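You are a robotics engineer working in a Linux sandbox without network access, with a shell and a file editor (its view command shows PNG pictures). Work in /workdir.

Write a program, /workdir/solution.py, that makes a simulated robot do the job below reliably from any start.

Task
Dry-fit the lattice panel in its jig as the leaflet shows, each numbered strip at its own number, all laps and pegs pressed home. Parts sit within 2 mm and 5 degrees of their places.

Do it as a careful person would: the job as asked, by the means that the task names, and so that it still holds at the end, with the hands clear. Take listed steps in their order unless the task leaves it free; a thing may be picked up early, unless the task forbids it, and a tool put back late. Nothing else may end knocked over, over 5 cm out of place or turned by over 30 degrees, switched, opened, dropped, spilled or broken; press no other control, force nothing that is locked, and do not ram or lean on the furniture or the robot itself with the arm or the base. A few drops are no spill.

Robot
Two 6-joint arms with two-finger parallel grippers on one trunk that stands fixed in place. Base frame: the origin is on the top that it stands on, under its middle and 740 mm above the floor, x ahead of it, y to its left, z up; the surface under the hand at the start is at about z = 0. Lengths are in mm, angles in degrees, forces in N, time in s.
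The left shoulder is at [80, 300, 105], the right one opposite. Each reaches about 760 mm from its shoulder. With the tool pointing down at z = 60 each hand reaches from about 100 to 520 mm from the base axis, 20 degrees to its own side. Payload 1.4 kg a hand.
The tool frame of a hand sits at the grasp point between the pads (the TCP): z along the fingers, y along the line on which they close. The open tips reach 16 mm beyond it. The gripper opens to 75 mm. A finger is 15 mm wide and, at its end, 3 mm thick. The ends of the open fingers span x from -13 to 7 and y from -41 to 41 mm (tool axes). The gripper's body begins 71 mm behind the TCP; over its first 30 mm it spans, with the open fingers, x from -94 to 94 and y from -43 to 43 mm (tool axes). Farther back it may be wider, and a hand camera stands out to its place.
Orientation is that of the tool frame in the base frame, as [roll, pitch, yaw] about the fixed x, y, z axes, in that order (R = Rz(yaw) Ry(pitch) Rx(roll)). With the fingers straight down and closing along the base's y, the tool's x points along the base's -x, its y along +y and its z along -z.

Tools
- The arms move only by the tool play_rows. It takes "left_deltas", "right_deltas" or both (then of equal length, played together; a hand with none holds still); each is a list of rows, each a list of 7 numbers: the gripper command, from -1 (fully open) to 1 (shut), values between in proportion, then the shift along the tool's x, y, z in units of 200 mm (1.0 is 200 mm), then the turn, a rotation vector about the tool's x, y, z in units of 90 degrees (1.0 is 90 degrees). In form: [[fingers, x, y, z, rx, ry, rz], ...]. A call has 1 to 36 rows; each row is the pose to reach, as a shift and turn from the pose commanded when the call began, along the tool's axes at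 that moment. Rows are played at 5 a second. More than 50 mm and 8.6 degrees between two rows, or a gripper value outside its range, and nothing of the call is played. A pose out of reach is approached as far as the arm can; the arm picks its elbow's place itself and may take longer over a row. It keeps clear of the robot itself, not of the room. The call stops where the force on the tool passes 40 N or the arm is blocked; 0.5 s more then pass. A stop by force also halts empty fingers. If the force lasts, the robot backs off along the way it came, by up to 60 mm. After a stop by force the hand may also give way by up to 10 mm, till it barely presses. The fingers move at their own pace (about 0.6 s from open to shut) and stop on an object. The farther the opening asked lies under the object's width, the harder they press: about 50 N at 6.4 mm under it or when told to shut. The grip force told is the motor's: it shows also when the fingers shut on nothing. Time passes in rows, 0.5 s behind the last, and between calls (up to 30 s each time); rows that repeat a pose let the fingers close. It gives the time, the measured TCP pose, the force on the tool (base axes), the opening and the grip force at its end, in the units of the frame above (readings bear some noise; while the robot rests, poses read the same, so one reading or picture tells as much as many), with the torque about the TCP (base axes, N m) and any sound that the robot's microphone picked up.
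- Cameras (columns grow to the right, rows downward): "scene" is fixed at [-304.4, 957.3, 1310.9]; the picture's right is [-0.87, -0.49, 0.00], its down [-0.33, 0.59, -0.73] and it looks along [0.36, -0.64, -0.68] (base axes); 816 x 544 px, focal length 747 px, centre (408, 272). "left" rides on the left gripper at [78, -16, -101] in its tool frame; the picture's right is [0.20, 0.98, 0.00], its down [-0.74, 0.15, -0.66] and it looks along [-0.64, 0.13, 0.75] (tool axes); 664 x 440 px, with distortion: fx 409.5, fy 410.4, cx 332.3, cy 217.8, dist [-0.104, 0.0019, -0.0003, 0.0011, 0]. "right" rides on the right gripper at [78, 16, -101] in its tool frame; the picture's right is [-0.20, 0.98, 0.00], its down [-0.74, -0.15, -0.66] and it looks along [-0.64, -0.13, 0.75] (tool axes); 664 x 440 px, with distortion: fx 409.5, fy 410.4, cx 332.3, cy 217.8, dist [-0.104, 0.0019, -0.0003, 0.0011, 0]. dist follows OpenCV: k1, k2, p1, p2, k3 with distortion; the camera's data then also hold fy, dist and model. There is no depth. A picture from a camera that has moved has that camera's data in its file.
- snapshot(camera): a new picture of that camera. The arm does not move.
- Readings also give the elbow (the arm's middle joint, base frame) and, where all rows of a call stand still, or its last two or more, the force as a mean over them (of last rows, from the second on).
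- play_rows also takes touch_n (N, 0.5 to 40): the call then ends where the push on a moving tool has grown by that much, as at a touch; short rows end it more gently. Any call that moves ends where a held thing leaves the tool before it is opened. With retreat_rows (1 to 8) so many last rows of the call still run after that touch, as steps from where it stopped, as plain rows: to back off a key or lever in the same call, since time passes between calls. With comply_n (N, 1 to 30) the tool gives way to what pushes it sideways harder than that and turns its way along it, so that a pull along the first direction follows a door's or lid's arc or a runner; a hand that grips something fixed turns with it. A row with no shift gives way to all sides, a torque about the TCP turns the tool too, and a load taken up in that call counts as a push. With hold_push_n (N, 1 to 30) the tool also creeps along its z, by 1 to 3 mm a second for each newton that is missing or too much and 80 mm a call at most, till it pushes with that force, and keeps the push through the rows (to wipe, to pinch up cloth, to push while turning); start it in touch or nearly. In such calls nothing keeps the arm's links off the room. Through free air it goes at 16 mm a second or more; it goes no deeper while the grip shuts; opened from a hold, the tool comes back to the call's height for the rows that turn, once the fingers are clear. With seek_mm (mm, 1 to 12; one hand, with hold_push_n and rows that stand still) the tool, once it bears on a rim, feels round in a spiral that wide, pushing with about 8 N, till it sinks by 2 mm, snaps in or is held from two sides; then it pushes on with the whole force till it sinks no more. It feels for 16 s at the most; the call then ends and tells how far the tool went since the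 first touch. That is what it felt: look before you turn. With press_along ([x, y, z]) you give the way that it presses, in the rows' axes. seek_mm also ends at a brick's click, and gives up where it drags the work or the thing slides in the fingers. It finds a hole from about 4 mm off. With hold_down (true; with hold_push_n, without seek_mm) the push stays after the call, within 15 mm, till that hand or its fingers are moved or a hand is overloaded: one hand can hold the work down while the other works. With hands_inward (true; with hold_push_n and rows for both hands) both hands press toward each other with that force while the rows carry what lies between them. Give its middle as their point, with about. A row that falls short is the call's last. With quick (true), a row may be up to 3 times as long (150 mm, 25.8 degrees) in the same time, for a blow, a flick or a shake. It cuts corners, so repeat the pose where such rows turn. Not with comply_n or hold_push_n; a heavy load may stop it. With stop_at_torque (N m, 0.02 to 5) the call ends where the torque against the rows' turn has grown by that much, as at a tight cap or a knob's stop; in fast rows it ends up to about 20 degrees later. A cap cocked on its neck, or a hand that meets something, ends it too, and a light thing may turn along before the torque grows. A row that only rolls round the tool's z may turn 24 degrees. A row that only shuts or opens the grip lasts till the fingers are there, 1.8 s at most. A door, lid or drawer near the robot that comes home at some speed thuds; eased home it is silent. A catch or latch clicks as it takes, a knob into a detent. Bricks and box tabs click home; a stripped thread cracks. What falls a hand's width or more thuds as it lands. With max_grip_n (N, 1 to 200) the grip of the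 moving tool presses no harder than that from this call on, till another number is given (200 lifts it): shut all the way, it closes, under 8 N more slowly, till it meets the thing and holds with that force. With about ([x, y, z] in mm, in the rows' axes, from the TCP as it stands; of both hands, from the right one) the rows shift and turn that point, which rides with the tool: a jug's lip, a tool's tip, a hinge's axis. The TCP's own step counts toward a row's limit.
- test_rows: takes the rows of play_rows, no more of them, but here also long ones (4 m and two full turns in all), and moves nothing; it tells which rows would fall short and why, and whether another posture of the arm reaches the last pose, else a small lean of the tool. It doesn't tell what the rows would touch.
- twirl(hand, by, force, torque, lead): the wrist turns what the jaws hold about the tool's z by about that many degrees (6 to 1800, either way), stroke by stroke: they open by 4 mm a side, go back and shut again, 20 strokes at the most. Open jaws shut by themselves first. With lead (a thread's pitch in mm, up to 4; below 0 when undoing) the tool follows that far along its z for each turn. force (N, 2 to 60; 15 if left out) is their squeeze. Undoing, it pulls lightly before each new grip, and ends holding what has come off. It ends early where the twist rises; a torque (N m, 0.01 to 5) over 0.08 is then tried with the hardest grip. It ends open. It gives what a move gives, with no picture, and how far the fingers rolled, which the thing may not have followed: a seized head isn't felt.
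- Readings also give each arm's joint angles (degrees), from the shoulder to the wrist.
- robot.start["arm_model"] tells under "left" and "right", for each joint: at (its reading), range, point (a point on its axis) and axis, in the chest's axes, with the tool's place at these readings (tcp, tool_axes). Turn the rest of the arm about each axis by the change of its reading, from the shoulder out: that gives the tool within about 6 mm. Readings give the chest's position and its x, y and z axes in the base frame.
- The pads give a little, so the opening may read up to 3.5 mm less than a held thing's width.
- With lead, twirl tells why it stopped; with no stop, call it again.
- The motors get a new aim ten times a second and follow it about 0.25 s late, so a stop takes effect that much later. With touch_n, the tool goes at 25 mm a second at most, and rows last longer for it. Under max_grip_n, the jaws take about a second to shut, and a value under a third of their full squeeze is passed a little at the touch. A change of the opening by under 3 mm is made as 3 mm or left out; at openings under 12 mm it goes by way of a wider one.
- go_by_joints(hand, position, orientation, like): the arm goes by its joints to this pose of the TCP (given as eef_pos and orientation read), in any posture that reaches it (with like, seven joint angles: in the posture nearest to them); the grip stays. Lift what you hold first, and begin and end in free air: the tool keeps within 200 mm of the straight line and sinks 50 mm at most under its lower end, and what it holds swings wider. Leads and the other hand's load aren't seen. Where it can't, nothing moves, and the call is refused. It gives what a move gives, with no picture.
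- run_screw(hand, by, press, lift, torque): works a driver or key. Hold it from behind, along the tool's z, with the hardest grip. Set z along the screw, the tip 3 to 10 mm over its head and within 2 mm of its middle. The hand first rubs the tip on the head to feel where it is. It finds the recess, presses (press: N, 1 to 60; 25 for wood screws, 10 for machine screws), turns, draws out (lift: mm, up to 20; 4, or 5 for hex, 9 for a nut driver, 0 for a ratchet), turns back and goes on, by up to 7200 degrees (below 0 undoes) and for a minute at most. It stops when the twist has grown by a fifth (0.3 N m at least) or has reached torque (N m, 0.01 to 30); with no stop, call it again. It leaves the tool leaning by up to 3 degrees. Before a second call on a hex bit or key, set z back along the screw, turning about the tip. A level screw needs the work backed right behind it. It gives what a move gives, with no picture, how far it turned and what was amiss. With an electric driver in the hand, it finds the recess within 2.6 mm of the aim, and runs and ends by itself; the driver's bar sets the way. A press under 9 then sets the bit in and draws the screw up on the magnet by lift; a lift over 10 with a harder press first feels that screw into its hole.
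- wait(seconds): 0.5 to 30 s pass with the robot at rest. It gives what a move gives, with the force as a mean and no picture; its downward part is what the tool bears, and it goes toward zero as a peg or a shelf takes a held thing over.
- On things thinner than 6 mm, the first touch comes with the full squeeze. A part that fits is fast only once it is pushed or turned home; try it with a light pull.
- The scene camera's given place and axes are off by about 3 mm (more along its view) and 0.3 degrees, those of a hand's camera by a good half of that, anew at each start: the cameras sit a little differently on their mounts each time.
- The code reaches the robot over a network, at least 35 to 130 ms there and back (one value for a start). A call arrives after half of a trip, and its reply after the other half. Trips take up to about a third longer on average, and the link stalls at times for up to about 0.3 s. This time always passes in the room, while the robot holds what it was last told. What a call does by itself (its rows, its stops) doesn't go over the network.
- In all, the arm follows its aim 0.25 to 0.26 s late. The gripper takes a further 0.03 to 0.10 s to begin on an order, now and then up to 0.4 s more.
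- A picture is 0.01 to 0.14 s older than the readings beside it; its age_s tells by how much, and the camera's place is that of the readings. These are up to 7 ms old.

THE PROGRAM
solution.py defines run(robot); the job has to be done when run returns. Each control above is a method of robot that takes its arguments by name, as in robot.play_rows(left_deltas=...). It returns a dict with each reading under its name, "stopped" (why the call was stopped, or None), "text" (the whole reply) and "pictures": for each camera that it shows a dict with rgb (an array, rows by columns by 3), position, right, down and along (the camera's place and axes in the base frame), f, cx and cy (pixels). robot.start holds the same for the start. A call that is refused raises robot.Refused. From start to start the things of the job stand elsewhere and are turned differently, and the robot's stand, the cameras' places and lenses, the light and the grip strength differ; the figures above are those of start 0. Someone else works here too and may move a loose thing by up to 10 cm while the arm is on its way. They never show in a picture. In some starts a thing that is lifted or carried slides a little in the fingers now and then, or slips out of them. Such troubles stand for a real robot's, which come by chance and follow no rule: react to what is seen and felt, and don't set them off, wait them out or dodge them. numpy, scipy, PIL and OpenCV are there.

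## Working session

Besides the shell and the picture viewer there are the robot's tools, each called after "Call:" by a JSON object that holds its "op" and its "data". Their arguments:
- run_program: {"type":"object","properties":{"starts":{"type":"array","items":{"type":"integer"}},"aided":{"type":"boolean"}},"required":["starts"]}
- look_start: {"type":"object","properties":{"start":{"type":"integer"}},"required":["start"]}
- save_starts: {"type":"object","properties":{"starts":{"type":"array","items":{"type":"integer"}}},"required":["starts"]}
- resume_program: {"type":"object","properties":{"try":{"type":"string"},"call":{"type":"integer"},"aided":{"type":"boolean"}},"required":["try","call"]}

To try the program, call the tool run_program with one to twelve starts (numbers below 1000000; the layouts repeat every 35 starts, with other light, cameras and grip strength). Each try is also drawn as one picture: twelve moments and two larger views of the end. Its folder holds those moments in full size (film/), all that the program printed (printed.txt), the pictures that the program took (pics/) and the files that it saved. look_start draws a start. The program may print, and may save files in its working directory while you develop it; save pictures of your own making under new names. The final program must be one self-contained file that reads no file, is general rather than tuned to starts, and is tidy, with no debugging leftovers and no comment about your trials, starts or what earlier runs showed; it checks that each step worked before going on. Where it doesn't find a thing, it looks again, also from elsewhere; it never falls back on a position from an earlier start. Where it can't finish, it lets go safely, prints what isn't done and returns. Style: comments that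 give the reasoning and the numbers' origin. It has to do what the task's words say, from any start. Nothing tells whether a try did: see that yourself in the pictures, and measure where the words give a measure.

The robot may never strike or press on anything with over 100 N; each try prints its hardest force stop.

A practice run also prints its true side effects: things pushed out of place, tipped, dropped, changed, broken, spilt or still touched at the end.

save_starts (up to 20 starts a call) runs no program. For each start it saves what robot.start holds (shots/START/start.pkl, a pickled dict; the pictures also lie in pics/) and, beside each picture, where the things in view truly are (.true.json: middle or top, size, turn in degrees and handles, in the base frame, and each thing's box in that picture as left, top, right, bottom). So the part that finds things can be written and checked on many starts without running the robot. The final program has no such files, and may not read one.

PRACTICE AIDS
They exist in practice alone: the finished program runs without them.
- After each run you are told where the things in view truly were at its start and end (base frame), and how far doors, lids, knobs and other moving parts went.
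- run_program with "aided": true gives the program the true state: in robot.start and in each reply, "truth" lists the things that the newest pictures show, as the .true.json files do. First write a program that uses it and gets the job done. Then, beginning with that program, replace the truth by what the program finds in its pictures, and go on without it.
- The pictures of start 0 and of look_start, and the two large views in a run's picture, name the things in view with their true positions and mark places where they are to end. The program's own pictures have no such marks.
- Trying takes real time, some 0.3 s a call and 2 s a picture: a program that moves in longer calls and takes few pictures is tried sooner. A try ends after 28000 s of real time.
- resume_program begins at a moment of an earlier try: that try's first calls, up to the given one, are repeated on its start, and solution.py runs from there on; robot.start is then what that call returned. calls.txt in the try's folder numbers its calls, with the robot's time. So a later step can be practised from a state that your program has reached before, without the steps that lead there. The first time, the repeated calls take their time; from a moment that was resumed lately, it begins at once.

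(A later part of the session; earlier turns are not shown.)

```bash
cd /workdir && cat src/f_*.py src/g_*.py
```

```text
# ------------------------------------------------------------------------------------------------
# Planning: room for the arm, ways through it, places to look from, and grasps
# ------------------------------------------------------------------------------------------------

SWAY = np.array([1, 1, .8, .5, .5, .4])  # how much a degree of each joint moves things about


class Space:
    """The obstacles for one arm."""

    def __init__(self, arm, blocks):
        self.arm = arm
        frames, self.halves, self.radii = (np.array(a) for a in zip(*blocks))
        self.frames = inv(frames)

    def distance(self, points):
        """From each point (N x 3) to the nearest obstacle."""
        nearest = np.full(len(points), 200.)
        low, high = points.min(0), points.max(0)
        middles = apply(self.frames, [(low + high) / 2])[:, 0]
        close = (norm(np.maximum(np.abs(middles) - self.halves, 0), axis=1) - self.radii
                 < norm(high - low) / 2 + 120)
        for frame, half, radius in zip(self.frames[close], self.halves[close], self.radii[close]):
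            beyond = np.abs(points @ frame[:3, :3].T + frame[:3, 3]) - half
            deepest = np.maximum(np.maximum(beyond[:, 0], beyond[:, 1]), beyond[:, 2])
            outside = np.maximum(beyond, 0)
            away = np.sqrt(np.einsum('ij,ij->i', outside, outside)) + np.minimum(deepest, 0)
            nearest = np.minimum(nearest, away - radius)
        return nearest

    def clearance(self, q, opening, load=None):
        """The least gap around arm, hand and load (kind, pose in the tool), for stacked q."""
        calibration = self.arm.calibration
        frames = [calibration.root @ T for T in links(calibration.true_joints(q))]
        hand = hand_balls(self.arm.side, opening)
        if load:
            hand = np.vstack([hand, part_balls(*load)])
        groups = [(frames[5], hand)] + [(frames[k], np.array(b)) for k, b in LINK_BALLS.items()]
        least = np.full(len(q), 200.)
        for frame, balls in groups:
            middles = apply(frame, balls[:, :3])
            gaps = self.distance(middles.reshape(-1, 3)).reshape(len(q), -1) - balls[:, 3]
            least = np.minimum(least, gaps.min(1))
        # The hand against the arm's own foot and upper arm.
        for frame, zs, radius in ((frames[0], (-105, 0), 42), (frames[1], (0, UPPER_ARM), 48)):
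            local = apply(inv(frame) @ frames[5], hand[:, :3])
            local[..., 2] -= local[..., 2].clip(*zs)
            least = np.minimum(least, (norm(local, axis=2) - hand[:, 3]).min(1) - radius)
        return least

    def route(self, goal, opening, load, margin):
        """Waypoints from where the arm is to goal; None if no way is found."""
        ends = np.array([self.arm.plan, goal])
        end_tools, end_gaps = links(ends)[-1], self.clearance(ends, opening, load)
        if end_gaps[1] < 0:
            return None

        def walk(a, b):
            """The postures from a toward b as far as they have room, and whether that is all."""
            q = np.linspace(a, b, int(np.abs(b - a) @ SWAY / 2) + 3)
            # The full margin can't be had at ends that lie close to something; it is built up.
            away = norm(links(q)[-1][:, None, :3, 3] - end_tools[:, :3, 3], axis=2)
            needed = np.minimum((np.minimum(end_gaps, margin) - 1 + .08 * away).min(1), margin)
            roomy = self.clearance(q, opening, load) >= needed
            return q[:max(roomy.argmin(), 1)] if not roomy.all() else q, roomy.all()

        def ways():
            """Straight, over the top, folded up, and along random trees grown from both ends."""
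            yield list(ends)
            for height in (30, 60, 90, 120):
                yield [ends[0], *(raised(q, height) for q in ends), goal]
            yield [ends[0], *(folded(q) for q in ends), goal]
            trees = [[ends[0]]], [[goal]]
            for attempt in range(400):
                own, other = trees[attempt % 2], trees[1 - attempt % 2]
                branch = own[-1 - int(len(own) * RANDOM.random() ** 2)]
                q = branch[-1]
                lures = raised(q, 150), folded(q), other[0][0]
                aim = q + RANDOM.random() * (lures[RANDOM.integers(3)] - q) \
                    + RANDOM.normal(0, RANDOM.uniform(1, 10), 6) / SWAY ** 2
                steps = walk(q, aim.clip(LOWEST + 3, HIGHEST - 3))[0]
                if len(steps) > 3:
                    own.append(branch + [steps[-2]])
                    nearest = min(other, key=lambda each: np.abs(each[-1] - steps[-2]) @ SWAY)
                    if walk(steps[-2], nearest[-1])[1]:
                        yield (own[-1] + nearest[::-1])[::1 - 2 * (attempt % 2)]

        for way in ways():
            if all(walk(a, b)[1] for a, b in zip(way, way[1:])):
                for k in list(range(len(way) - 2, 0, -1)):
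                    if walk(way[k - 1], way[k + 1])[1]:
                        del way[k]
                return way[1:]
        return None


def raised(q, height):
    """The posture with the wrist so much higher, drawn in where the reach runs out."""
    tool = links(q)[-1]
    inward = -tool[:3, 3] * (1, 1, 0) / norm(tool[:2, 3])
    trials = joints(pose((0, 0, height) + np.arange(0, 200, 10)[:, None] * inward) @ tool)
    usable = trials[:, 2] > LOWEST[2] + 3
    return trials[usable.argmax()].clip(LOWEST + 3, HIGHEST - 3) if usable.any() else q


def folded(q):
    """The parked posture, swung and rolled like q."""
    return np.r_[q[0], PARKED[1:5], q[5]]


def part_balls(kind, T):
    kind, T = kind.upright, T @ kind.origin
    if kind is PEG:
        return np.c_[apply(T, [(0, 0, z) for z in np.linspace(4, 31, 5)]), np.full(5, 4.5)]
    xs = np.linspace(-1, 1, int(kind.length / 14)) * (kind.length / 2 - 6)
    ys, zs, radius = ((-8, 8), (8,), 9.5) if kind.width > kind.height else ((0,), (5, 13), 6)
    middles = list(itertools.product(xs, ys, zs))
    return np.c_[apply(T, middles), np.full(len(middles), radius)]


def viewpoints(arm, view, points, weights, distances, opening):
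    """Postures that show weighted points, and how well: nothing hidden, from above and near."""
    count = 5000
    targets = points[RANDOM.choice(len(points), count, p=weights / weights.sum())]
    targets[::2] = weights @ points / weights.sum()
    root = arm.calibration.root
    swing = np.degrees(np.arctan2(*(targets[:, :2] - root[:2, 3]).T[::-1]))
    tools = (turn(Z, swing + RANDOM.uniform(-150, 150, count)) @ turn(X, RANDOM.normal(0, 15, count))
             @ DOWN @ turn(Y, RANDOM.uniform(-35, 35, count)))
    cameras = tools @ arm.calibration.mount
    rays = np.c_[RANDOM.uniform(-.5, .5, count), RANDOM.uniform(-.4, 0, count), np.ones(count)]
    rays *= RANDOM.uniform(*distances, count)[:, None] / norm(rays, axis=1, keepdims=True)
    cameras[:, :3, 3] = targets - (cameras[:, :3, :3] @ rays[..., None])[..., 0]
    q = arm.solve(cameras @ inv(arm.calibration.mount))
    keep = np.flatnonzero(leeway(q) > 5)[:500]
    q, cameras = q[keep], cameras[keep]

    local = apply(inv(cameras), points)
    xy = local[..., :2] / np.maximum(local[..., 2:], 1)
    step = 8
    rays = view.grid(step)
    hand = [(gripper_shape(opening + 4), up(inv(arm.calibration.mount), 1000))]
    hidden = (cast(shift(z=1000), hand, rays.reshape(-1, 2))[3] == 0).reshape(rays.shape[:2])
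    column, row = np.moveaxis((view.pixel(xy) / step).round().astype(int), -1, 0)
    seen = view.inside(xy, 20) & ~hidden[row.clip(0, len(hidden) - 1),
                                         column.clip(0, hidden.shape[1] - 1)]
    distance = norm(local, axis=2)
    steepness = (cameras[:, None, 2, 3] - points[:, 2]) / distance
    quality = ((steepness - .4) / .4).clip(0, 1) * (1.2 * distances[1] / distance).clip(0, 1) ** 3
    return q, (seen * quality) @ weights


def grasps(kind):
    """Tool poses on an upright part, and what speaks against each.

    The fingers close across the part. They may lean along it: leaning outward adds reach.
    """
    tools, costs = [], []
    depths = (kind.depth, 5.5) if kind in (CROSS, LONG) else (kind.depth,)
    for hold, lean, flip, depth in itertools.product(kind.holds, range(-20, 41, 10), kind.flips,
                                                     depths):
        tool = turn(Z, flip) @ DOWN @ turn(Y, -lean)
        tips = apply(tool, [(-6, 0, TIP), (5.5, 0, TIP)])
        # The middle of the pads' contact with the part goes to the hold.
        middle = tips[:, 0].mean() + tool[0, 2] / tool[2, 2] * depth / 2
        tools.append(shift(hold - middle, 0, kind.height - depth - tips[:, 2].min()) @ tool)
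        costs.append((lean / 20) ** 2 + (hold / 40) ** 2 + 1.5 * (kind.depth - depth))
    return np.array(tools), np.array(costs)


HOVER = 32  # lifts a part out of any rack or notch with 15 mm to spare


def strain(arm, tools):
    """What speaks against working at these tool poses; inf if they are out of reach."""
    q = arm.solve(np.stack([tools, up(tools, HOVER + 4)]))
    room = leeway(q).min(0)
    return np.where(room > 3, 12 / np.maximum(room, 3), np.inf), q[0]


# ------------------------------------------------------------------------------------------------
# What is known about the bench, and how the arms look at it
# ------------------------------------------------------------------------------------------------

class Part:
    def __init__(self, kind):
        self.kind = kind            # as it stands or lies now
        self.pose = None            # on the bench, in a rack or in the jig; None if held or lost
        self.fitted = False
        self.tallies = np.zeros(7)  # summed evidence for the numbers 1 to 7

    @property
    def thing(self):
        return self.kind.shape, self.pose

    @property
    def loose(self):
        return self.pose is not None and not self.fitted

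    @property
    def number(self):
        """The number on a cross strip, once it has been read beyond doubt."""
        second, best = np.sort(self.tallies)[-2:]
        return int(self.tallies.argmax()) + 1 if best > .8 and best - second > .05 else None


class Workshop:
    CELL = 12

    def __init__(self, robot):
        self.robot = robot
        self.arms = [Arm(robot, side) for side in SIDES]
        self.parts = [Part(kind) for kind in KINDS for _ in range(kind.count)]
        self.base = None   # the base frame's pose in the world
        self.views = {}    # each camera's last picture
        self.setbacks = 0  # since the last part went in
        self.fallen = []   # the kinds of which a part has been dropped
        # How much each cell of the bench is worth a look, and how often it has had one in vain.
        x0, x1, y0, y1 = BENCH_AREA
        cells = np.array(list(itertools.product(range(x0 + 20, x1 - 20, self.CELL),
                                                range(y0 + 20, y1 - 20, self.CELL), [12])))
        self.cells = cells[heights_of([LEAFLET], cells) < 1]
        self.interest = np.ones(len(self.cells))
        self.puzzled = np.zeros(len(self.cells))

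    # ---- the model ----

    def things(self, without=None):
        return FIXTURE + [LEAFLET] + [part.thing for part in self.parts
                                      if part.pose is not None and part is not without]

    def body(self):
        """The robot's mast, and the plates that the arms are screwed to."""
        blocks = [capsule((0, 0, 0), (0, 0, 32), 49), capsule((0, 0, 32), (0, 0, 85), 35),
                  capsule((0, 0, 90), (-155, 0, 550), 25),
                  capsule((-155, 0, 550), (-110, 0, 690), 80)]
        blocks += [block((24, 96), (y - 100, y + 100), (0, 1)) for y in (-300, 300)]
        return [(self.base @ frame, half, radius) for frame, half, radius in blocks]

    def blocks(self, without=None):
        """Obstacles other than the arms."""
        return self.body() + [(T @ frame, half, radius)
                              for shape, T in self.things(without) + [ROOM]
                              for frame, half, radius in shape.blocks]

    def taken(self, T):
        return any(part.pose is not None and norm(part.pose[:3, 3] - T[:3, 3]) < 12
                   for part in self.parts)

    def space(self, arm, without=None, parked=False, low=0):
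        """The obstacles for an arm, with the other one as it stands or as if it were parked."""
        other, = (each for each in self.arms if each is not arm)
        q = self.parking(other) if parked else other.q
        frames = [other.calibration.root @ T for T in links(other.calibration.true_joints(q))]
        balls = {0: [(0, 0, z, 46) for z in (-90, -45, 0, 30)], **LINK_BALLS,
                 5: hand_balls(other.side, other.opening)[-22:]}
        # The robot refuses to bring one arm closer than about 45 mm to the other.
        limbs = [(frames[k] @ pose(ball[:3]), np.zeros(3), ball[3] + (45 if k == 0 else 25))
                 for k in balls for ball in balls[k]]
        limbs.append((frames[5] @ shift(-10, 0, -10), np.array([16, 45, 26]), 25))
        floor = block((-2000, 2000), (-2000, 2000), (-200, low))
        return Space(arm, self.blocks(without) + limbs + [floor])

    def missing(self, kind=None):
        held = [arm.load[0] for arm in self.arms if arm.load]
        return [part for part in self.parts
                if part.pose is None and part not in held and kind in (None, part.kind)]

    def wonder(self, points, radius, worth):
        """Makes the cells near some points worth a look."""
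        points = points[::len(points) // 200 + 1]
        near = norm(self.cells[:, None, :2] - points[:, :2], axis=2).min(1) < radius
        self.interest[near] = np.maximum(self.interest[near], worth * .4 ** self.puzzled[near])
        return near

    def lose(self, part):
        """A part isn't where it was; someone may have moved it by up to 10 cm."""
        self.wonder(apply(part.pose, part.kind.shape.corners), 110, 30)
        part.kind, part.pose, part.fitted, part.tallies = part.kind.upright, None, False, np.zeros(7)

    # ---- moving about ----

    @staticmethod
    def parking(arm):
        return PARKED * (SIDES[arm.side], 1, 1, 1, 1, 1.)

    def travel(self, arm, goal, opening=None, alone=True):
        """Takes an arm to a posture, keeping clear of everything; the other arm parks first."""
        for other in self.arms:
            if alone and other is not arm and np.abs(other.plan - self.parking(other)).max() > 1:
                self.travel(other, self.parking(other), alone=False)
        if arm.adrift:
            arm.anchor()
        opening = arm.opening if opening is None or arm.load else opening
        load = arm.load and (arm.load[0].kind, arm.load[1])
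        width = arm.gap if load else max(opening, arm.opening)
        # Until an arm is calibrated, its fingertips may be 25 mm from where they are read.
        margins = (16, 9) if len(arm.calibration.sightings) > 1 else (45, 30)
        space = self.space(arm, low=FENCE + 2)  # a part may have been put anywhere on the bench
        way = next(filter(None, (space.route(goal, width, load, m) for m in margins)), None)
        if way is None:
            raise Trouble(f'no free way for the {arm.side} arm')
        arm.opening = opening
        arm.sweep(way)

    def look_at(self, points, weights=None, arms=None, distances=(230, 330), variety=0.):
        """Takes a picture from where a free hand sees the points best."""
        weights = np.ones(len(points)) if weights is None else weights
        options = []
        for arm in arms or [arm for arm in self.arms if not arm.load]:
            q, worth = viewpoints(arm, self.views[arm.side], points, weights, distances, 12)
            worth = worth / weights.sum() * (1 - np.abs(q - arm.plan).max(1, initial=0) / 1500)
            for seen, *_ in arm.calibration.sightings[-5:]:
                worth *= 1 - variety * np.exp(-(norm(q - seen, axis=1) / 70) ** 2)
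            best = np.argsort(-worth)[:60]
            margin = 25 if len(arm.calibration.sightings) > 1 else 55
            if len(best):
                free = self.space(arm, parked=True).clearance(q[best], 12) > margin
                options += [(worth[k], arm, q[k]) for k in best[free][:3]]
        for _, arm, q in sorted(options, key=lambda option: -option[0]):
            try:
                self.travel(arm, q, 12)
            except Trouble:
                continue
            return self.look(arm)
        raise Trouble('no place to look from')

    # ---- looking ----

    def look(self, arm):
        """A picture from a hand. Whatever shows of the jig in it also calibrates that arm."""
        view = View(self.robot.snapshot(camera=arm.side)['pictures'][arm.side])
        view.grey, self.views[arm.side] = self.views[arm.side].grey, view
        calibration = arm.calibration
        arm.q = joints(inv(arm.root) @ view.told @ inv(MOUNTS[arm.side]))
        hand = [(gripper_shape(arm.gap), pose())]
        if arm.load:
            hand.append((arm.load[0].kind.shape, arm.load[1]))

        def aim(camera):
            view.camera = camera
            view.hand = [(shape, camera @ inv(calibration.mount) @ T) for shape, T in hand]

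        camera, doubt = calibration.expect(arm.q, arm.heading)
        aim(camera)
        known = [part for part in self.parts if part.pose is not None]
        landmarks = FIXTURE + [part.thing for part in known if part.fitted]
        others = [LEAFLET] + [part.thing for part in known if not part.fitted] + view.hand
        if len(calibration.sightings) < 2:
            others += STOCK
        else:
            doubt = 4 * doubt
        fit = Fit(view, landmarks, others, camera, doubt)
        view.anchored = fit.share > .45 and fit.count > (50 if calibration.sightings else 200)
        if view.anchored:
            aim(camera @ inv(twist(fit.x)))
            calibration.learn(arm.q, arm.heading, view.camera, fit.information)
        return view

    def recheck(self, view, part):
        """Measures a part anew. If it isn't about where it was, it is lost; says which."""
        survey, kind = Survey(view, self.things(part)), part.kind
        level = part.pose[2, 2] > np.cos(np.radians(1))
        spread = (2, 2, 1, .2, .2, 1) if level else (2, 2, 2, 4, 1, 1)
        found = survey.match(kind, part.pose, spread)
        # Notches repeat, so a part that has been moved along itself still fits quite well.
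        guesses = [(kind, part.pose @ shift(k * PITCH)) for k in range(-3, 4)
                   if kind.length > 4 * PITCH]
        if found is None or any(score > 1.05 * found[0] + 6 and kind.apart(T, found[1]) > 20
                                for score, _, T in survey.ranked(guesses, spread, survey.evidence())):
            self.lose(part)
            return False
        part.pose = found[1]
        return True

    def identify(self, survey, patch, pale):
        """Enters the part that a patch of wood is, if that is clear; says whether it was."""
        # Unless a part is missing or has been dropped, it has to fit better to be believed.
        found = [(score - 10 * (not self.missing(kind.upright))
                  - 10 * (kind not in KINDS and kind.upright not in self.fallen)
                  - .1 * score * (T[2, 2] < np.cos(np.radians(1))), kind, T)
                 for score, kind, T in survey.explanations(patch, pale)]
        score, kind, T = max(found, key=lambda each: each[0], default=(0, None, None))
        if score < (5 if pale else 20):
            return False
        rivals = [(other, U) for each, other, U in found if each > .92 * score - (2 if pale else 4)
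                  and (other is not kind or kind.apart(T, U) > 12)]
        if rivals:
            for other, U in rivals + [(kind, T)]:
                self.wonder(apply(U, other.shape.corners), 20, 100)
            return False
        for part in self.parts if not self.missing(kind.upright) else []:
            if part.kind.upright is kind.upright and part.loose \
                    and norm(part.pose[:3, 3] - T[:3, 3]) < 120:
                self.lose(part)  # it may be the one that was moved here
        for part in self.missing(kind.upright)[:1]:
            slots = [slot for slot in SLOTS.get(kind, []) if kind.apart(slot, T) < 20]
            part.kind, part.pose = kind, (slots + [T])[0]
            return True
        return False

    def take_stock(self, view):
        """Updates all that is known about the loose parts from a hand's picture."""
        survey = Survey(view, self.things())
        around = grown(np.any([p for p in survey.strays() if survey.area[p].sum() > 400], 0)
                       & survey.on_bench, 3)
        for part in self.parts:
            if part.loose and survey.shows_well(part.kind, part.pose):
                silhouette = survey.silhouette(part.kind, part.pose)
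                if survey.coloured(part.kind, silhouette) < .3:
                    self.lose(part)
                elif (silhouette & around).any() and part.kind in (STILE, RAIL):
                    self.recheck(view, part)
        survey = Survey(view, self.things())
        for kind, slots in SLOTS.items():
            spread = (.3 if kind is PEG else 1.2, .4, .4, .3, .3, .3)
            for slot in slots:
                if self.missing(kind) and not self.taken(slot) and survey.shows_well(kind, slot) \
                        and survey.match(kind, slot, spread):
                    self.missing(kind)[0].pose = slot
                    survey = Survey(view, self.things())
        # Pegs are pale, and are only sought outside their block once it has been seen.
        strays = []
        for pale in (False, True)[:1 + (0 < len(self.missing(PEG)) < PEG.count)]:
            while any(self.identify(survey, patch, pale) for patch in survey.strays(pale)[:4]):
                survey = Survey(view, self.things())
            strays += survey.strays(pale)
        for part in self.parts:
            if part.kind is CROSS and part.loose:
                self.read_number(view, part)

        xy, depth = view.project(self.cells)
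        seen = view.inside(xy, 15) & (depth < 500) & (view.camera[2, 3] > .45 * depth)
        seen[seen] = cast(view.camera, view.hand + [LEAFLET], xy[seen])[0] > depth[seen] - 5
        self.interest[seen] *= .02
        for patch in strays:
            self.puzzled[self.wonder(view.on_plane(survey.rays[patch], 12), 45, 100)] += 1

    def read_number(self, view, part):
        scores = tally_scores(view, part.pose, self.things(part) + view.hand)
        if scores is not None and scores.max() > part.tallies.max():
            part.tallies = scores

    def read_numbers(self):
        """Looks closer at the cross strips whose numbers are in doubt."""
        strips = [part for part in self.parts if part.kind is CROSS and part.pose is not None]
        for _ in range(10):
            numbers = [part.number for part in strips]
            doubtful = [part for part in strips if not part.fitted
                        and (part.number is None or numbers.count(part.number) > 1)]
            if not doubtful:
                return
            for part in doubtful:
                part.tallies = np.zeros(7)
            bars = [(x, 0, CROSS.height) for x in (-16, 0, 16)]
            points = np.vstack([apply(part.pose, bars) for part in doubtful])
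            self.take_stock(self.look_at(points, distances=(150, 230), variety=.5))
            strips = [part for part in strips if part.pose is not None]

    def scan_scene(self):
        """Notes where the scene camera, too coarse to tell parts apart, shows unexplained wood."""
        view = View(self.robot.snapshot(camera='scene')['pictures']['scene'])
        view.camera, view.grey = self.views['scene'].camera, self.views['scene'].grey
        survey = Survey(view, self.things())
        for patch in survey.strays():
            self.wonder(view.on_plane(survey.rays[patch], 9), 25, 100)

    def search(self, wanted):
        """Looks about until the wanted parts are found, or it seems no use."""
        for attempt in range(36):
            kinds = [part.kind for part in wanted if part.pose is None]
            if not kinds:
                return
            if attempt % 12 == 6:
                self.scan_scene()
            slots = [slot[:3, 3] for kind in kinds for slot in SLOTS.get(kind, [])
                     if not self.taken(slot)]
            if slots and attempt % 6 == 3:
                points = np.array(slots) + (0, 0, 20)
            else:
                self.interest = np.maximum(self.interest, .01)
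                chosen = RANDOM.choice(len(self.cells), 400, p=self.interest / self.interest.sum())
                points = self.cells[chosen]
                self.interest[chosen] *= .7  # some can't be seen from anywhere
            try:
                self.take_stock(self.look_at(points, variety=.4))
            except Trouble:
                continue

    def begin(self):
        """Finds the jig, and calibrates both arms on it."""
        self.views = {name: View(picture) for name, picture in self.robot.start['pictures'].items()}
        jig = find_jig(self.views['scene'])
        for arm in self.arms:  # up and back, which is safe wherever things stand
            arm.anchor()
            arm.sweep([raised(arm.plan, 80), self.parking(arm)])
        for _ in range(3):
            view = View(self.robot.snapshot(camera='scene')['pictures']['scene'])
            found = find_jig(view)
            if found is not None:
                jig, self.views['scene'] = found, view
                break
        if jig is None:
            raise Trouble('the jig was not found')
        self.base = inv(jig)
        for arm in self.arms:
            arm.calibration = Calibration(self.base @ arm.root, MOUNTS[arm.side])
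        self.scan_scene()
        self.wonder(np.array(PEG_SLOTS)[:, :3, 3], 25, 200)  # too pale to show in that picture
        for arm in self.arms:
            # The jig's half and the racks on this arm's side, from five different directions.
            ys = (-190, 50) if arm.side == 'right' else (50, 420)
            points = np.array(list(itertools.product(np.linspace(-110, 170, 8),
                                                     np.linspace(*ys, 8), [FENCE])))
            for _ in range(12):
                view = self.look_at(points, arms=[arm], distances=(200, 330), variety=.9)
                if len(arm.calibration.sightings) > 2:
                    self.take_stock(view)
                if len(arm.calibration.sightings) == 5:
                    break
            else:
                raise Trouble(f'the {arm.side} camera does not make out the jig')
        # The arms now know better than the scene camera where the robot stands.
        misses = [(arm.calibration.root - self.base @ arm.root)[:3, 3] for arm in self.arms]
        self.base = pose(np.mean(misses, 0) * (1, 1, 0)) @ self.base
```

```bash
cd /workdir && cat src/h_*.py
```

```text
# ------------------------------------------------------------------------------------------------
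# Taking parts up and putting them down
# ------------------------------------------------------------------------------------------------

GRASPS = {kind: grasps(kind) for kind in STANCES}
REGRASP = 5  # costs as much as a grasp that leans by 45 degrees or is 90 mm off the middle


class Handler(Workshop):
    def ways_to_hold(self, arm, part, T, held):
        """For each grasp (a tool pose on the part) with the part at T: cost, tool pose, opening."""
        kind = part.kind
        tools = T @ kind.alike[:, None] @ held
        costs, q = strain(arm, tools)
        openings, usable = np.zeros(costs.shape), np.isfinite(costs)
        if usable.any():
            space = self.space(arm, part, parked=True)
            # The fingertips go down to 1.5 mm over rack or fence; the room beside them and around
            # the arm shows in the gap that is left a little higher up.
            higher = arm.solve(up(tools[usable], 6))
            widths = kind.width + np.array([9, 14, 20])
            tight = np.array([np.where(space.clearance(q[usable], width) > .5,
                                       21 / space.clearance(higher, width).clip(.1, 7) - 3 + cost,
                                       np.inf) for width, cost in zip(widths, (2, .6, 0))])
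            above = space.clearance(arm.solve(up(tools[usable], HOVER)), widths[-1])
            costs[usable] += tight.min(0) + np.where(above > 5, 60 / above.clip(5, 15) - 4, np.inf)
            openings[usable] = widths[tight.argmin(0)]
        best = costs.argmin(0), np.arange(len(held))
        return costs[best], tools[best], openings[best]

    def grasp_costs(self, part, T):
        """By arm and grasp."""
        held, costs = GRASPS[part.kind]
        return np.array([self.ways_to_hold(arm, part, T, held)[0] + costs / 2 for arm in self.arms])

    def stopovers(self, part):
        """Poses in which a part can be left standing, to be taken anew."""
        kind = part.kind
        count = 6000
        places = apply(self.base, RANDOM.uniform((0, -500, 0), (500, 500, 0), (count, 3)))
        spots = shift(*places.T[:2]) @ turn(Z, 15 * RANDOM.integers(24, size=count))
        xs = np.linspace(-1, 1, 21) * (kind.length / 2 + 10)
        ys = np.array([-1, 1, -1, 0, 1]) * (kind.width / 2 + np.array([9, 9, 3, 0, 3]))
        points = apply(spots, list(itertools.product(xs, ys, [0])))
        x0, x1, y0, y1 = BENCH_AREA
        keep = ((points[..., :2] > (x0 + 20, y0)) & (points[..., :2] < (x1, y1))).all((1, 2))
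        spots, points = spots[keep], points[keep]
        # Only the bench, the fixture and the fitted frame are firm enough to stand on.
        firm = FIXTURE + [each.thing for each in self.parts
                          if each.fitted and each.kind in (STILE, RAIL) and kind is not PEG]
        heights = heights_of(firm, points).reshape(-1, len(xs), len(ys))
        tops = heights.max((1, 2))
        borne = (heights[:, :, 2:] > tops[:, None, None] - .3).all(2)
        keep = np.all([borne[:, (side * xs > .15 * kind.length) & (side * xs < .3 * kind.length)]
                       .any(1) for side in (-1, 1)], 0)
        spots, points = up(spots, tops)[keep], points[keep] + tops[keep, None, None] * (0, 0, 1)
        feet = [capsule(*apply(arm.calibration.root, [(0, 0, -105), (0, 0, 0)]), 50)
                for arm in self.arms]
        blocks = [(T @ frame, half, radius) for shape, T in self.things(part)
                  if not any(shape is each for each, _ in firm)
                  for frame, half, radius in shape.blocks]
        room = Space(None, blocks + self.body() + feet).distance(points.reshape(-1, 3))
        return spots[room.reshape(len(spots), -1).min(1) > 8][:250]

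    def plan(self, part, goal):
        """The best next move for a part: cost, arm, grasp, and the goal or a stopover."""
        def best(costs):
            arm, grasp = np.unravel_index(costs.argmin(), costs.shape)
            return costs.min(), self.arms[arm], grasp

        start, end = self.grasp_costs(part, part.pose), self.grasp_costs(part, goal)
        start += RANDOM.uniform(0, 2 * self.setbacks, start.shape)  # so as not to fail alike again
        options = [(*best(start + end), goal)]
        if options[0][0] > start.min() + end.min() + REGRASP:
            spots = self.stopovers(part)
            held, costs = GRASPS[part.kind]
            tools = spots.reshape(-1, 1, 1, 4, 4) @ part.kind.alike[:, None] @ held
            rough = np.stack([strain(arm, tools)[0].min(1) + costs / 2 for arm in self.arms], 1)
            rough = (rough + start).min((1, 2)) + (rough + end).min((1, 2))
            for k in np.argsort(rough)[:40]:
                if rough[k] + REGRASP < min(option[0] for option in options):
                    there = self.grasp_costs(part, spots[k])
                    cost, arm, grasp = best(start + there)
                    options.append((cost + (there + end).min() + REGRASP, arm, grasp, spots[k]))
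        return min(options, key=lambda option: option[0])

    def close_on(self, part, arm, held, opening):
        """Shuts the fingers at a tool pose on a part, after a last look at it from above."""
        kind = part.kind
        self.travel(arm, arm.solve(up(part.pose @ held, HOVER)), opening)
        view, before = self.look(arm), part.pose
        if not self.recheck(view, part):
            self.take_stock(view)
            raise Trouble(f'the {kind.name} is not where it was')
        trace('refit', untwist(inv(before) @ part.pose))
        survey = Survey(view, self.things())
        if survey.coloured(STILE, survey.rim(survey.silhouette(kind, part.pose))) > .08:
            self.take_stock(view)
            raise Trouble(f'something lies beside the {kind.name}')
        tool = part.pose @ held
        arm.descend(tool, (24, 16, 7, 0))
        if arm.tool[2, 3] > tool[2, 3] + 3:
            raise Trouble(f'the fingers did not get down beside the {kind.name}')
        arm.grip(0)
        trace('gripped', untwist(inv(tool) @ arm.tool), arm.gap, arm.force)
        return tool

    def pick(self, part, arm, grasp):
        kind = part.kind
        _, (tool,), (opening,) = self.ways_to_hold(arm, part, part.pose, GRASPS[kind][0][[grasp]])
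        held = inv(part.pose) @ tool
        tool = self.close_on(part, arm, held, opening)
        if not arm.holds(kind):
            arm.grip(opening)
            self.lose(part)
            raise Trouble(f'the fingers did not close on the {kind.name}')
        # The pads centre the part and square it to themselves.
        miss = untwist(inv(tool) @ arm.tool)
        arm.load = part, inv(held @ twist(miss * (1, 0, 1, 0, 1, 0)))
        part.pose, part.fitted = None, False
        arm.move(up(tool, HOVER), step=5)
        self.look_in_hand(arm)

    def plan_tug(self, part, hook):
        """How to draw a part nearer that is too far off to be grasped squarely; None if no way.

        The fingers can lean toward it, and so reach farther, if they straddle it askew; it turns
        as they shut. Farther still they can hook behind it, shut, but that would topple a strip.
        Gives arm, tool pose on the part, opening, and the pull.
        """
        kind, count, options = part.kind, 60000, []
        spans = (15, 45, 25, 50, 10) if hook else (kind.length / 2 - 15, 0, 55, 7, 35)
        along, across, skew, tilt, lean = (RANDOM.uniform(-span, span, count) for span in spans)
        opening, lengths = 0 if hook else 75, RANDOM.uniform(60 if hook else 0, 90, count)
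        held = (shift(along, across, 6 if hook else 9)
                @ turn(Z, skew + 180 * RANDOM.integers(2, size=count))
                @ turn(X, tilt) @ DOWN @ turn(Y, lean) @ shift(z=-TIP))
        turned = part.pose @ shift(along) @ turn(Z, np.outer((0, .5, 1), skew)) @ shift(-along)
        balls = part_balls(kind, shift(z=4))
        for arm in self.arms:
            inward = (arm.calibration.root - part.pose)[:3, 3] * (1, 1, 0)
            pulls = pose(np.outer(lengths, inward / norm(inward)))
            costs, q = strain(arm, part.pose @ held)
            costs += (lean / 20) ** 2 + (skew / 30) ** 2 + (tilt / spans[3]) ** 2 - lengths / 20
            behind = -across * (inward @ part.pose[:3, Y]) / norm(inward)
            costs[hook & (behind < kind.width / 2)] = np.inf
            beside, around = self.space(arm, parked=True), self.space(arm, part, True, low=-50)
            for k in np.argsort(costs)[:min(np.isfinite(costs).sum(), 500)]:
                swept = apply(np.vstack([turned[:, k], pulls[k] @ turned[:, k]]), balls[:, :3])
                pulled = arm.solve(pulls[[k]] @ part.pose @ held[k])
                room = min(beside.clearance(q[[k]], opening)[0],
                           around.clearance(pulled, opening)[0] - 2,
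                           around.distance(swept.reshape(-1, 3)).min() - balls[0, 3])
                if room > 1:
                    options.append((costs[k] - min(room, 6) / 2, arm, held[k], opening, pulls[k]))
        return min(options, key=lambda option: option[0])[1:] if options else None

    def tug(self, part):
        """Draws a part nearer over the bench; says whether there was a way to."""
        way = self.plan_tug(part, False) or part.kind in (STILE, RAIL) and self.plan_tug(part, True)
        if way:
            arm, held, opening, pull = way
            trace('tug', untwist(part.pose), untwist(held), opening, pull[:2, 3])
            self.close_on(part, arm, held, opening)
            arm.move(pull @ arm.planned, step=4)
            arm.relax()
            arm.grip(opening)
            part.pose = pull @ part.pose
            self.lose(part)  # how far it has turned isn't known, so it is looked for anew
            arm.move(up(arm.planned, HOVER), step=6)
        return bool(way)

    def look_in_hand(self, arm):
        """Looks past the held part, and measures how it sits in the fingers.

        It may be a little off along itself from the start; it may also have slid and swung.
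        """
        part, seat = arm.load
        view = self.look(arm)
        pinch = pose((0, 0, TIP - 4), seat[:3, :3])
        frame = view.camera @ inv(arm.calibration.mount) @ pinch
        still, slid = (Fit(view, view.hand[1:], view.hand[:1] + self.things(), frame,
                           variances(along, .4, down, .2, swing, .25))
                       for along, down, swing in ((1.2, .25, .3), (2.5, 2.5, 3.5)))
        trace('in hand', still.x, still.share, still.count, '|', slid.x, slid.share, slid.count)
        fit = slid if slid.share > max(still.share + .08, .42) else still
        if fit.share > .4:
            arm.load = part, pinch @ twist(fit.x) @ inv(pinch) @ seat

    def bring(self, arm, T):
        """Carries the held part over T; returns the pose, of those alike, that it is to get."""
        part, seat = arm.load
        (cost,), (tool,), _ = self.ways_to_hold(arm, part, up(T, 2.5), inv(seat)[None])
        tool = up(tool, -2.5)
        if np.isinf(cost):
            raise Trouble(f'the {part.kind.name} can not be brought there as it is held')
        self.travel(arm, arm.solve(up(tool, HOVER)))
        self.look_in_hand(arm)
        return tool @ seat

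    def set_down(self, arm, T):
        """Stands the held part on a level surface."""
        T = self.bring(arm, T)
        arm.move(up(arm.descend(T @ inv(arm.load[1]), (20, 11, 5)), -1), step=2)
        arm.exert(T, np.array([(0, 0, -2, 0)] * 2))
        trace('down', arm.offset(T), arm.force)
        if arm.offset(T)[Z] > 4:
            raise Trouble(f'something is in the way of the {arm.load[0].kind.name}')
        self.release(arm, T @ twist(arm.offset(T) * (1, 1, 0, 0, 0, 1)))

    def release(self, arm, T):
        part, _ = arm.load
        arm.relax()
        arm.load, part.pose = None, T
        arm.grip(part.kind.width + 9)
        arm.move(up(arm.planned, HOVER), step=6)

    def withdraw(self, arm):
        """Lifts a hand straight up, if it is down among the parts."""
        if arm.adrift:
            arm.anchor()
        arm.relax()
        lowest = (arm.tool @ arm.load[1] if arm.load else arm.tool @ shift(z=TIP))[2, 3]
        if lowest < 56:  # the pegs reach up to 47
            arm.move(up(arm.planned, min(56 - lowest, HOVER + 2)), step=5)
```

```bash
cd /workdir && cat src/j_*.py; cat dev/build.sh dev/dbg.py dev/xlib.py dev/x1.py
```

```text
# ------------------------------------------------------------------------------------------------
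# The job
# ------------------------------------------------------------------------------------------------

class Step:
    """A step of the leaflet.

    places: pose by number or name. ledges: the heights over its place at which a part may catch.
    aside: how far along its y it is offered, where a chamfer of the jig allows for that.
    firm: the push that brings it home.
    """

    def __init__(self, kind, places, ledges, aside=0., firm=12):
        self.kind, self.places, self.ledges = kind, places, ledges
        self.aside, self.firm = aside, firm


STEPS = [
    Step(STILE, {'far': shift(67, 0, FLOOR) @ turn(Z, 90),
                 'near': shift(-67, 0, FLOOR) @ turn(Z, -90)}, (6,), aside=1),
    Step(RAIL, {'right': shift(0, -157, FLOOR),
                'left': shift(0, 157, FLOOR) @ turn(Z, 180)}, (8,), aside=-.9),
    Step(PEG, dict(zip(('far right', 'near right', 'far left', 'near left'), CORNERS)), (16,),
         firm=27),
    Step(CROSS, {number: shift(0, y, FLOOR) for number, y in NUMBER_Y.items()}, (16,)),
    Step(LONG, {'far': shift(PITCH / 2, 0, FLOOR) @ turn(Z, 90),
                'near': shift(-PITCH / 2, 0, FLOOR) @ turn(Z, 90)}, (18, 16, 8.7)),
]


class Fitter(Handler):
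    def wiggle(self, arm, T, push, side, along=0):
        """Pushes the held part down at T while it is rubbed to and fro, in all directions in turn.

        The wrist gives 4 mm to a newton, so forces decide where the part goes rather than aims.
        The strokes die away, which leaves it in their middle.
        """
        part, seat = arm.load
        arm.plan = arm.solve(T @ inv(seat), arm.heading)
        t = np.arange(1, 19)
        heading = RANDOM.uniform(0, 2 * np.pi) + t * np.pi / t[-1]
        size = side * np.minimum(t / 3, (t[-1] - t) / 8).clip(0, 1)
        stroke = size * np.sin(t * np.pi / 2)
        twisting = size * np.sin(t * 2 * np.pi / 3) * .3 * part.kind.length / 1000
        arm.exert(T, np.c_[stroke * np.cos(heading) + along, stroke * np.sin(heading),
                           np.full(len(t), -push), twisting])

    def press(self, arm, T, seat, force):
        """Presses down on what is at seat in the tool; returns its height over T after that.

        The push is eased off first, as the arm bends under it in a way that isn't read.
        """
        for push, rows in ((force, 4), (3, 2)):
            here = T @ pose((inv(T) @ arm.tool @ seat)[:3, 3].clip((-1, -1, 0), (1, 1, 99)))
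            arm.plan = arm.solve(here @ inv(seat), arm.heading)
            arm.exert(here, np.outer(np.minimum(np.arange(1, rows + 1) / (rows - 1), 1),
                                     (0, 0, -push, 0)))
        return (inv(T) @ arm.tool @ seat)[Z, 3]

    def tip_in(self, arm, T, end):
        """Puts a rail in one end first, and levels it with that end pushed against the stile.

        Slid about level on the laps, it would drag the loose stiles together.
        """
        unseat = inv(arm.load[1])
        tipped = T @ shift(-2.5 * end, 0, 8) @ turn(Y, 3 * end)  # 2.6 mm in, and 2.6 mm clear
        trim = inv(tipped @ unseat) @ arm.descend(tipped @ unseat, (19, 14, 8, 3, 0))
        note('', arm.offset(T))
        arm.exert(T, np.array([(2.5 * end, 0, 0, 0)] * 3))
        note('>', arm.offset(T))
        arm.exert(T, np.array([(2.5 * end, 0, -.5, 0)] * 6), up(T, 2) @ unseat @ trim)
        note('t', arm.offset(T))
        return T @ unseat @ trim

    def sink(self, arm, step, T):
        """Works the held part down, ledge by ledge, until it is home."""
        seat, centre, end = arm.load[1], np.zeros(2), 0
        if step.kind is RAIL:
            end = RANDOM.choice((-1, 1))
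            tool = self.tip_in(arm, T, end)
        else:
            tool = arm.descend(T @ inv(seat), step.ledges[0] + np.array([10, 6, 3]))
            note('', arm.offset(T))
        for ledge in (*step.ledges, 0):
            # On a ledge the height reads up to 2 mm low; 4.5 mm beyond it the push is about 4 N.
            passed = max(ledge - 3.3, 3)
            if arm.offset(T)[Z] > passed and not end:
                arm.move(up(tool, max(ledge - 4.5, -1.5)), step=2.5)
                note('v', arm.offset(T))
            stuck = 0
            while (height := arm.offset(T)[Z]) > passed:
                if stuck == (5 if end else 9):
                    raise Trouble(f'the {step.kind.name} is stuck {height:.0f} mm over its place')
                self.wiggle(arm, T @ shift(*centre, height), 3, 1.5 + .5 * stuck, 1.5 * end)
                note('~', arm.offset(T))
                centre = (centre - .4 * arm.offset(T)[:2]).clip(-4, 4)
                if step.kind is PEG or stuck in (4, 7):
                    self.press(arm, T, seat, min(step.firm, 20 + stuck))
                    note('p', arm.offset(T))
                stuck += arm.offset(T)[Z] > height - 1.2
        for _ in range(3):
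            height = self.press(arm, T, seat, step.firm)
            note('P', arm.offset(T))
            if height < 1.2:
                return
            self.wiggle(arm, up(T, height), 5, 3)
        raise Trouble(f'the {step.kind.name} does not go home')

    def fit(self, arm, step, place):
        """Fits the held part and lets go of it. If it sticks, it is lifted and offered again."""
        part, _ = arm.load
        for tries_left in (2, 1, 0):
            T = self.bring(arm, place)
            try:
                self.sink(arm, step, T @ shift(y=step.aside))
                break
            except Trouble as trouble:
                if arm.adrift or not arm.holds(part.kind):
                    raise
                height = arm.offset(T)[Z]
                # Pulling on a peg that has begun to bind would lift the rail; and what is nearly
                # home may only sit low in the fingers. The inspection sees to both.
                if height < (13 if part.kind is PEG else 3):
                    break
                if not tries_left:
                    raise
                print(f'Trying again, as {trouble}.')
                self.withdraw(arm)
        if step.kind is STILE:  # against its fence, which leaves the most room for the rails
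            arm.exert(T, np.array([(0, -3, -1, 0)] * 3))
        part.fitted = True
        self.release(arm, T)

    def seating(self, parts):
        """Measures fitted parts, from as many sides as it takes.

        Gives for each its twist from its place and the heights of its ends; None if not seen.
        """
        priors, levers, firmness, pulls = {}, {}, {}, {}
        for part in parts:
            half = part.kind.length / 2
            priors[part] = variances(.4, .4, 3, .3, .5 if part.kind is PEG else 170 / half, .15)
            levers[part] = np.array([(0, 0, 1, 0, np.radians(x), 0) for x in (half, -half)])
            firmness[part], pulls[part] = np.linalg.inv(priors[part]), np.zeros(6)

        def doubt(part):
            return (levers[part] @ np.linalg.solve(firmness[part], levers[part].T)).trace() ** .5

        for _ in range(8):
            doubtful = [part for part in parts if doubt(part) > .8]
            if not doubtful:
                break
            points = [apply(part.pose, [(x * part.kind.length, 0, part.kind.height)
                                        for x in (-.45, 0, .45)]) for part in doubtful]
            view = self.look_at(np.vstack(points), distances=(170, 290), variety=.7)
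            for part in parts if view.anchored else []:
                fit = Fit(view, [part.thing], self.things(part) + view.hand, part.pose, priors[part])
                if fit.share > .45 and fit.count >= 12:
                    firmness[part] += fit.information
                    pulls[part] += (fit.information + np.linalg.inv(priors[part])) @ fit.x
        twists = {part: np.linalg.solve(firmness[part], pulls[part]) for part in parts}
        trace('seating', *[f'{p.kind.name[:2]}{(levers[p] @ twists[p]).round(1)}{doubt(p):.1f}' for p in parts])
        return {part: (twists[part], levers[part] @ twists[part]) if doubt(part) < 2 else None
                for part in parts}

    def tamp(self, part, x, force):
        """Presses on a fitted part with shut fingertips; returns how high it stands there."""
        spot = part.pose @ shift(x, 0, part.kind.height)
        leans, yaws = (a.ravel() for a in np.meshgrid(range(-10, 41, 10), range(0, 360, 30)))
        # Upright, the tips' middle goes to the spot; leaning, their lower edge does.
        held = (shift(x, 0, part.kind.height) @ turn(Z, yaws) @ DOWN @ turn(Y, -leans)
                @ shift(4 * np.sign(leans), 0, -TIP - np.abs(leans) / 40))
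        ways = [(cost + (lean / 20) ** 2, arm, tool) for arm in self.arms
                for lean, cost, tool in zip(leans, *self.ways_to_hold(arm, part, part.pose, held)[:2])]
        cost, arm, tool = min(ways, key=lambda way: way[0])
        if np.isinf(cost):
            raise Trouble(f'the {part.kind.name} can not be pressed on')
        self.travel(arm, arm.solve(up(tool, HOVER)), 0)
        self.look(arm)
        arm.move(arm.descend(tool, (22, 17, 14)), step=2.5)
        height = self.press(arm, spot, inv(tool) @ spot, force)
        trace('tamped', part.kind.name, x, height)
        self.withdraw(arm)
        return height

    def inspect(self, step):
        """Checks all that is fitted, and presses home what stands proud.

        A part of this step that still isn't home counts as loose again. Others are returned.
        """
        parts = [part for part in self.parts if part.fitted]
        for last in (False, True):
            seats, parts = self.seating(parts), []
            for part, seat in seats.items():
                if seat and seat[1].max() < 1.3 + .3 * last:  # the task allows 2 mm
                    continue
                if part.kind is PEG:  # hard to see against the frame, so touch decides
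                    if self.tamp(part, 0, 28) > 1.2:
                        parts.append(part)
                    continue
                parts.append(part)
                if seat and not last:
                    for x, height in zip((-.4, .4), seat[1]):
                        if height > 1:
                            self.tamp(part, x * part.kind.length, 15)
        for part in parts:
            if part.kind is step.kind and part.kind is not PEG:
                if seats[part]:
                    part.pose, part.fitted = part.pose @ twist(seats[part][0]), False
                else:
                    self.lose(part)
        return [part for part in parts if part.fitted]


class Builder(Fitter):
    def __init__(self, robot):
        super().__init__(robot)
        self.proud = []  # parts that are in their places, but were not found to be home

    def open_places(self, step):
        return {name: T for name, T in step.places.items()
                if not any(part.fitted and norm(part.pose[:3, 3] - T[:3, 3]) < 12
                           for part in self.parts)}

    def next_move(self, step):
        """The cheapest move toward an open place: part, place, arm, grasp and where to.

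        None if a part had to be drawn nearer instead.
        """
        loose = [part for part in self.parts if part.kind is step.kind and not part.fitted]
        self.search(loose)
        if step.kind is CROSS:
            self.read_numbers()
        loose, moves = [part for part in loose if part.pose is not None], []
        for name, goal in self.open_places(step).items():
            moves += [(self.plan(part, goal), part, goal) for part in loose
                      if step.kind is not CROSS or part.number == name]
            moves = [move for move in moves if np.isfinite(move[0][0])]
            if moves and not self.setbacks:
                break
        if not moves:
            if any(np.isinf(self.grasp_costs(part, part.pose).min()) and self.tug(part)
                   for part in loose):
                return None
            raise Trouble(f'no {step.kind.name} is found that can be brought to its place')
        (cost, arm, grasp, target), part, goal = min(moves, key=lambda move: move[0][0])
        trace('plan', cost, part.kind.name, arm.side, untwist(GRASPS[part.kind][0][grasp]), untwist(part.pose), '->', 'goal' if target is goal else 'stop', untwist(target))
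        return part, goal, arm, grasp, target

    def advance(self, step):
        """Moves one part, to its place or toward it."""
        move = self.next_move(step)
        if move:
            part, goal, arm, grasp, target = move
            self.pick(part, arm, grasp)
            if target is goal:
                self.fit(arm, step, goal)
                self.setbacks = 0
            else:
                self.set_down(arm, target)

    def free_hands(self):
        """After a setback: notes what was dropped, and stands down what is still held."""
        for arm in self.arms:
            if arm.load and not arm.holds(arm.load[0].kind):
                part, seat = arm.load
                arm.load, part.pose = None, arm.tool @ seat
                trace('DROPPED', part.kind.name, untwist(part.pose))
                self.lose(part)
            if arm.load or arm.tool[2, 3] < 100:
                self.withdraw(arm)
            if arm.load:
                part, seat = arm.load
                spots = self.stopovers(part)
                costs = [self.ways_to_hold(arm, part, T, inv(seat)[None])[0][0] for T in spots]
                self.set_down(arm, spots[np.argmin(costs + RANDOM.uniform(0, 1, len(costs)))])

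    def do(self, step):
        """Works at a step until all its parts are seen to be home."""
        for _ in range(12 + 6 * step.kind.count):
            try:
                checkpoint(self)
                self.free_hands()
                if self.open_places(step):
                    self.advance(step)
                    continue
                self.proud = self.inspect(step)
                if not self.open_places(step):
                    return
            except Trouble as trouble:
                print(f'Setback: {trouble}.')
                self.setbacks += 1
                if self.setbacks > 6:
                    break
        raise Trouble(f'the {step.kind.name}s could not be fitted')

    def build(self):
        self.begin()
        self.search(self.parts)
        for step in STEPS:
            self.do(step)

    def finish(self):
        """Stands down what is held, takes the hands away, and tells what isn't done."""
        if self.base is not None:
            for _ in range(3):
                try:
                    self.free_hands()
                    for arm in self.arms:
                        self.travel(arm, self.parking(arm), 40, alone=False)
                    break
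                except Trouble as trouble:
                    print(f'Setback: {trouble}.')
        undone = [f'{step.kind.name} ({name})' for step in STEPS for name in self.open_places(step)]
        undone += [f'a {part.kind.name} may not be home' for part in self.proud]
        print(f'Not done: {", ".join(undone)}.' if undone else 'The panel is fitted.')


def run(robot):
    builder = Builder(robot)
    try:
        builder.build()
    except Trouble as trouble:
        print(f'Giving up: {trouble}.')
    finally:
        builder.finish()
#!/bin/bash
# usage: dev/build.sh [dev files to append]  -> solution.py
cd /workdir; cat src/[a-z]_*.py "$@" > solution.py; python3 -m py_compile solution.py && rm -rf __pycache__


# ---- dev only ----
import pickle, time, traceback, io, glob, os
np.set_printoptions(precision=2, suppress=True, linewidth=200)
class Spy:
    def __init__(s, robot): s.r=robot; s.start=robot.start; s.Refused=robot.Refused; s.n=0; s.pics=0; s.truth=None; s.clock=0; s.rows=[]
    def __getattr__(s, name):
        def call(**kw):
            s.n+=1; rep=getattr(s.r,name)(**kw); s.last=rep; s.clock=rep.get('clock',s.clock)
            CALLS.append((s.n,name,kw,{k:v for k,v in rep.items() if k not in ('pictures','text','truth')}))
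            if name=='snapshot': s.pics+=1; s.truth=rep.get('truth')
            odd=[l for l in rep['text'].split('\n') if l.strip() and not l.startswith(('left_','right_','chest','clock','left j','right j'))]
            if name!='snapshot' and (rep.get('stopped') or any(w in rep['text'] for w in ('out of reach','sound','heard','click','thud')) or 'seek_mm' in kw): print('  !',s.n,odd)
            return rep
        return call
SPY=[None]; CALLS=[]; PLAYS=[]
_play=Arm.play
def play(self,aims):
    try: _play(self,aims)
    finally: PLAYS.append(dict(n=SPY[0].n,side=self.side,aims=np.array(aims),q=self.q,plan=self.plan,force=self.force,joints=np.array(SPY[0].last[self.side+'_joint angles']),pos=np.array(SPY[0].last[self.side+'_eef_pos']),load=bool(self.load)))
Arm.play=play
def trace(*a):
    flush()
    if TRACE: print('   ',SPY[0].n,*[round(float(x),2) if isinstance(x,(float,np.floating)) else x for x in a])
TRACE=True
LOOKS=[]
_Fit=Fit
class Fit(_Fit):
    last=None
    def __init__(s,*a): super().__init__(*a); Fit.last=s
_look=Workshop.look
def look(self,arm):
    v=_look(self,arm); f=Fit.last
    if VERBOSE or (f.count>50 and not v.anchored): print('    %d look'%self.robot.n,arm.side,f.x,round(f.share,2),f.count)
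    LOOKS.append(dict(n=self.robot.n,side=arm.side,camera=v.camera,q=arm.q,aim=arm.aim,heading=arm.heading,gap=arm.gap,anchored=v.anchored,info=f.information,mount=arm.calibration.mount,load=arm.load and (arm.load[0].kind.name,arm.load[1]),grey=v.grey,
        parts=[(p.kind.name,p.pose,p.fitted) for p in self.parts],truth=self.robot.truth,base=self.base))
    return v
Workshop.look=look
VERBOSE=False
def listing(w):
    for p in w.parts: print('  ',p.kind.name,None if p.pose is None else untwist(p.pose),p.number or '','fitted' if p.fitted else '')
def dump(): pickle.dump(LOOKS,open('looks.pkl','wb')); pickle.dump((CALLS,PLAYS),open('calls.pkl','wb'))
# checkpoints
def _cls(): return {c.__name__:c for c in globals().values() if isinstance(c,type) and c.__module__==Part.__module__}
def save(w):
    names=_cls()
    class P(pickle.Pickler):
        def persistent_id(s,o):
            if isinstance(o,Kind): return ('kind',o.name)
            if isinstance(o,Spy): return ('robot',)
            if isinstance(o,type) and o.__name__ in names: return ('class',o.__name__)
    keep={}
    for k,v in w.views.items():
        keep[k]=dict(v.__dict__)
        for a in ('rgb','ycc','hue'): v.__dict__.pop(a,None)
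        v.hand=[]
    b=w.__dict__.pop('begin',None)
    with open('ck_%d.pkl'%w.robot.n,'wb') as f: P(f).dump(w)
    for k,v in w.views.items(): v.__dict__.update(keep[k])
def load(robot,run,n):
    names=_cls(); spy=Spy(robot); spy.n=n; SPY[0]=spy
    class U(pickle.Unpickler):
        def persistent_load(s,p): return {k.name:k for k in KINDS}[p[1]] if p[0]=='kind' else spy if p[0]=='robot' else names[p[1]]
    return U(open(sorted(glob.glob('/workdir/runs/%s*/ck_%d.pkl'%(run,n)))[0],'rb')).load()
def fresh(robot,cls):
    SPY[0]=Spy(robot); return cls(SPY[0])
NOTES=[]
def note(tag,o):
    if tag=='' and NOTES: flush()
    NOTES.append(tag+'%.1f,%.1f,%.1f'%tuple(o[:3]))
def flush():
    if NOTES: print('    sink',len(NOTES),' '.join(NOTES)); NOTES.clear()
def checkpoint(w):
    flush(); save(w); print('ck',w.robot.n,'t',round(w.robot.clock))
def guarded(w,f):
    try: f()
    except Exception: traceback.print_exc()
    flush(); dump()
    print('END calls',w.robot.n,'pics',w.robot.pics,'cpu',round(time.process_time()))
def resumed(robot,run,n):
    w=load(robot,run,n); w.__class__=Builder; w.__dict__.setdefault('setbacks',0)
    w.begin=lambda: None
    return w
def run(robot, job=None):
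    w=fresh(robot,Builder)
    import sys
    real=sys.stdout; buf=io.StringIO(); sys.stdout=buf
    def whole():
        try: (job or Builder.build)(w)
        except Trouble as t: print('Giving up:',t)
        finally: w.finish()
    try: guarded(w,whole)
    finally: sys.stdout=real
    open('log.txt','w').write(buf.getvalue())
    L=buf.getvalue().split('\n')
    print('\n'.join(l[:130] for l in L if l.startswith(('Setback','Trying','END','Trace','  File','Not done','Giving')) or 'Error' in l or 'DROPPED' in l or 'tamped' in l)[-1200:])
```

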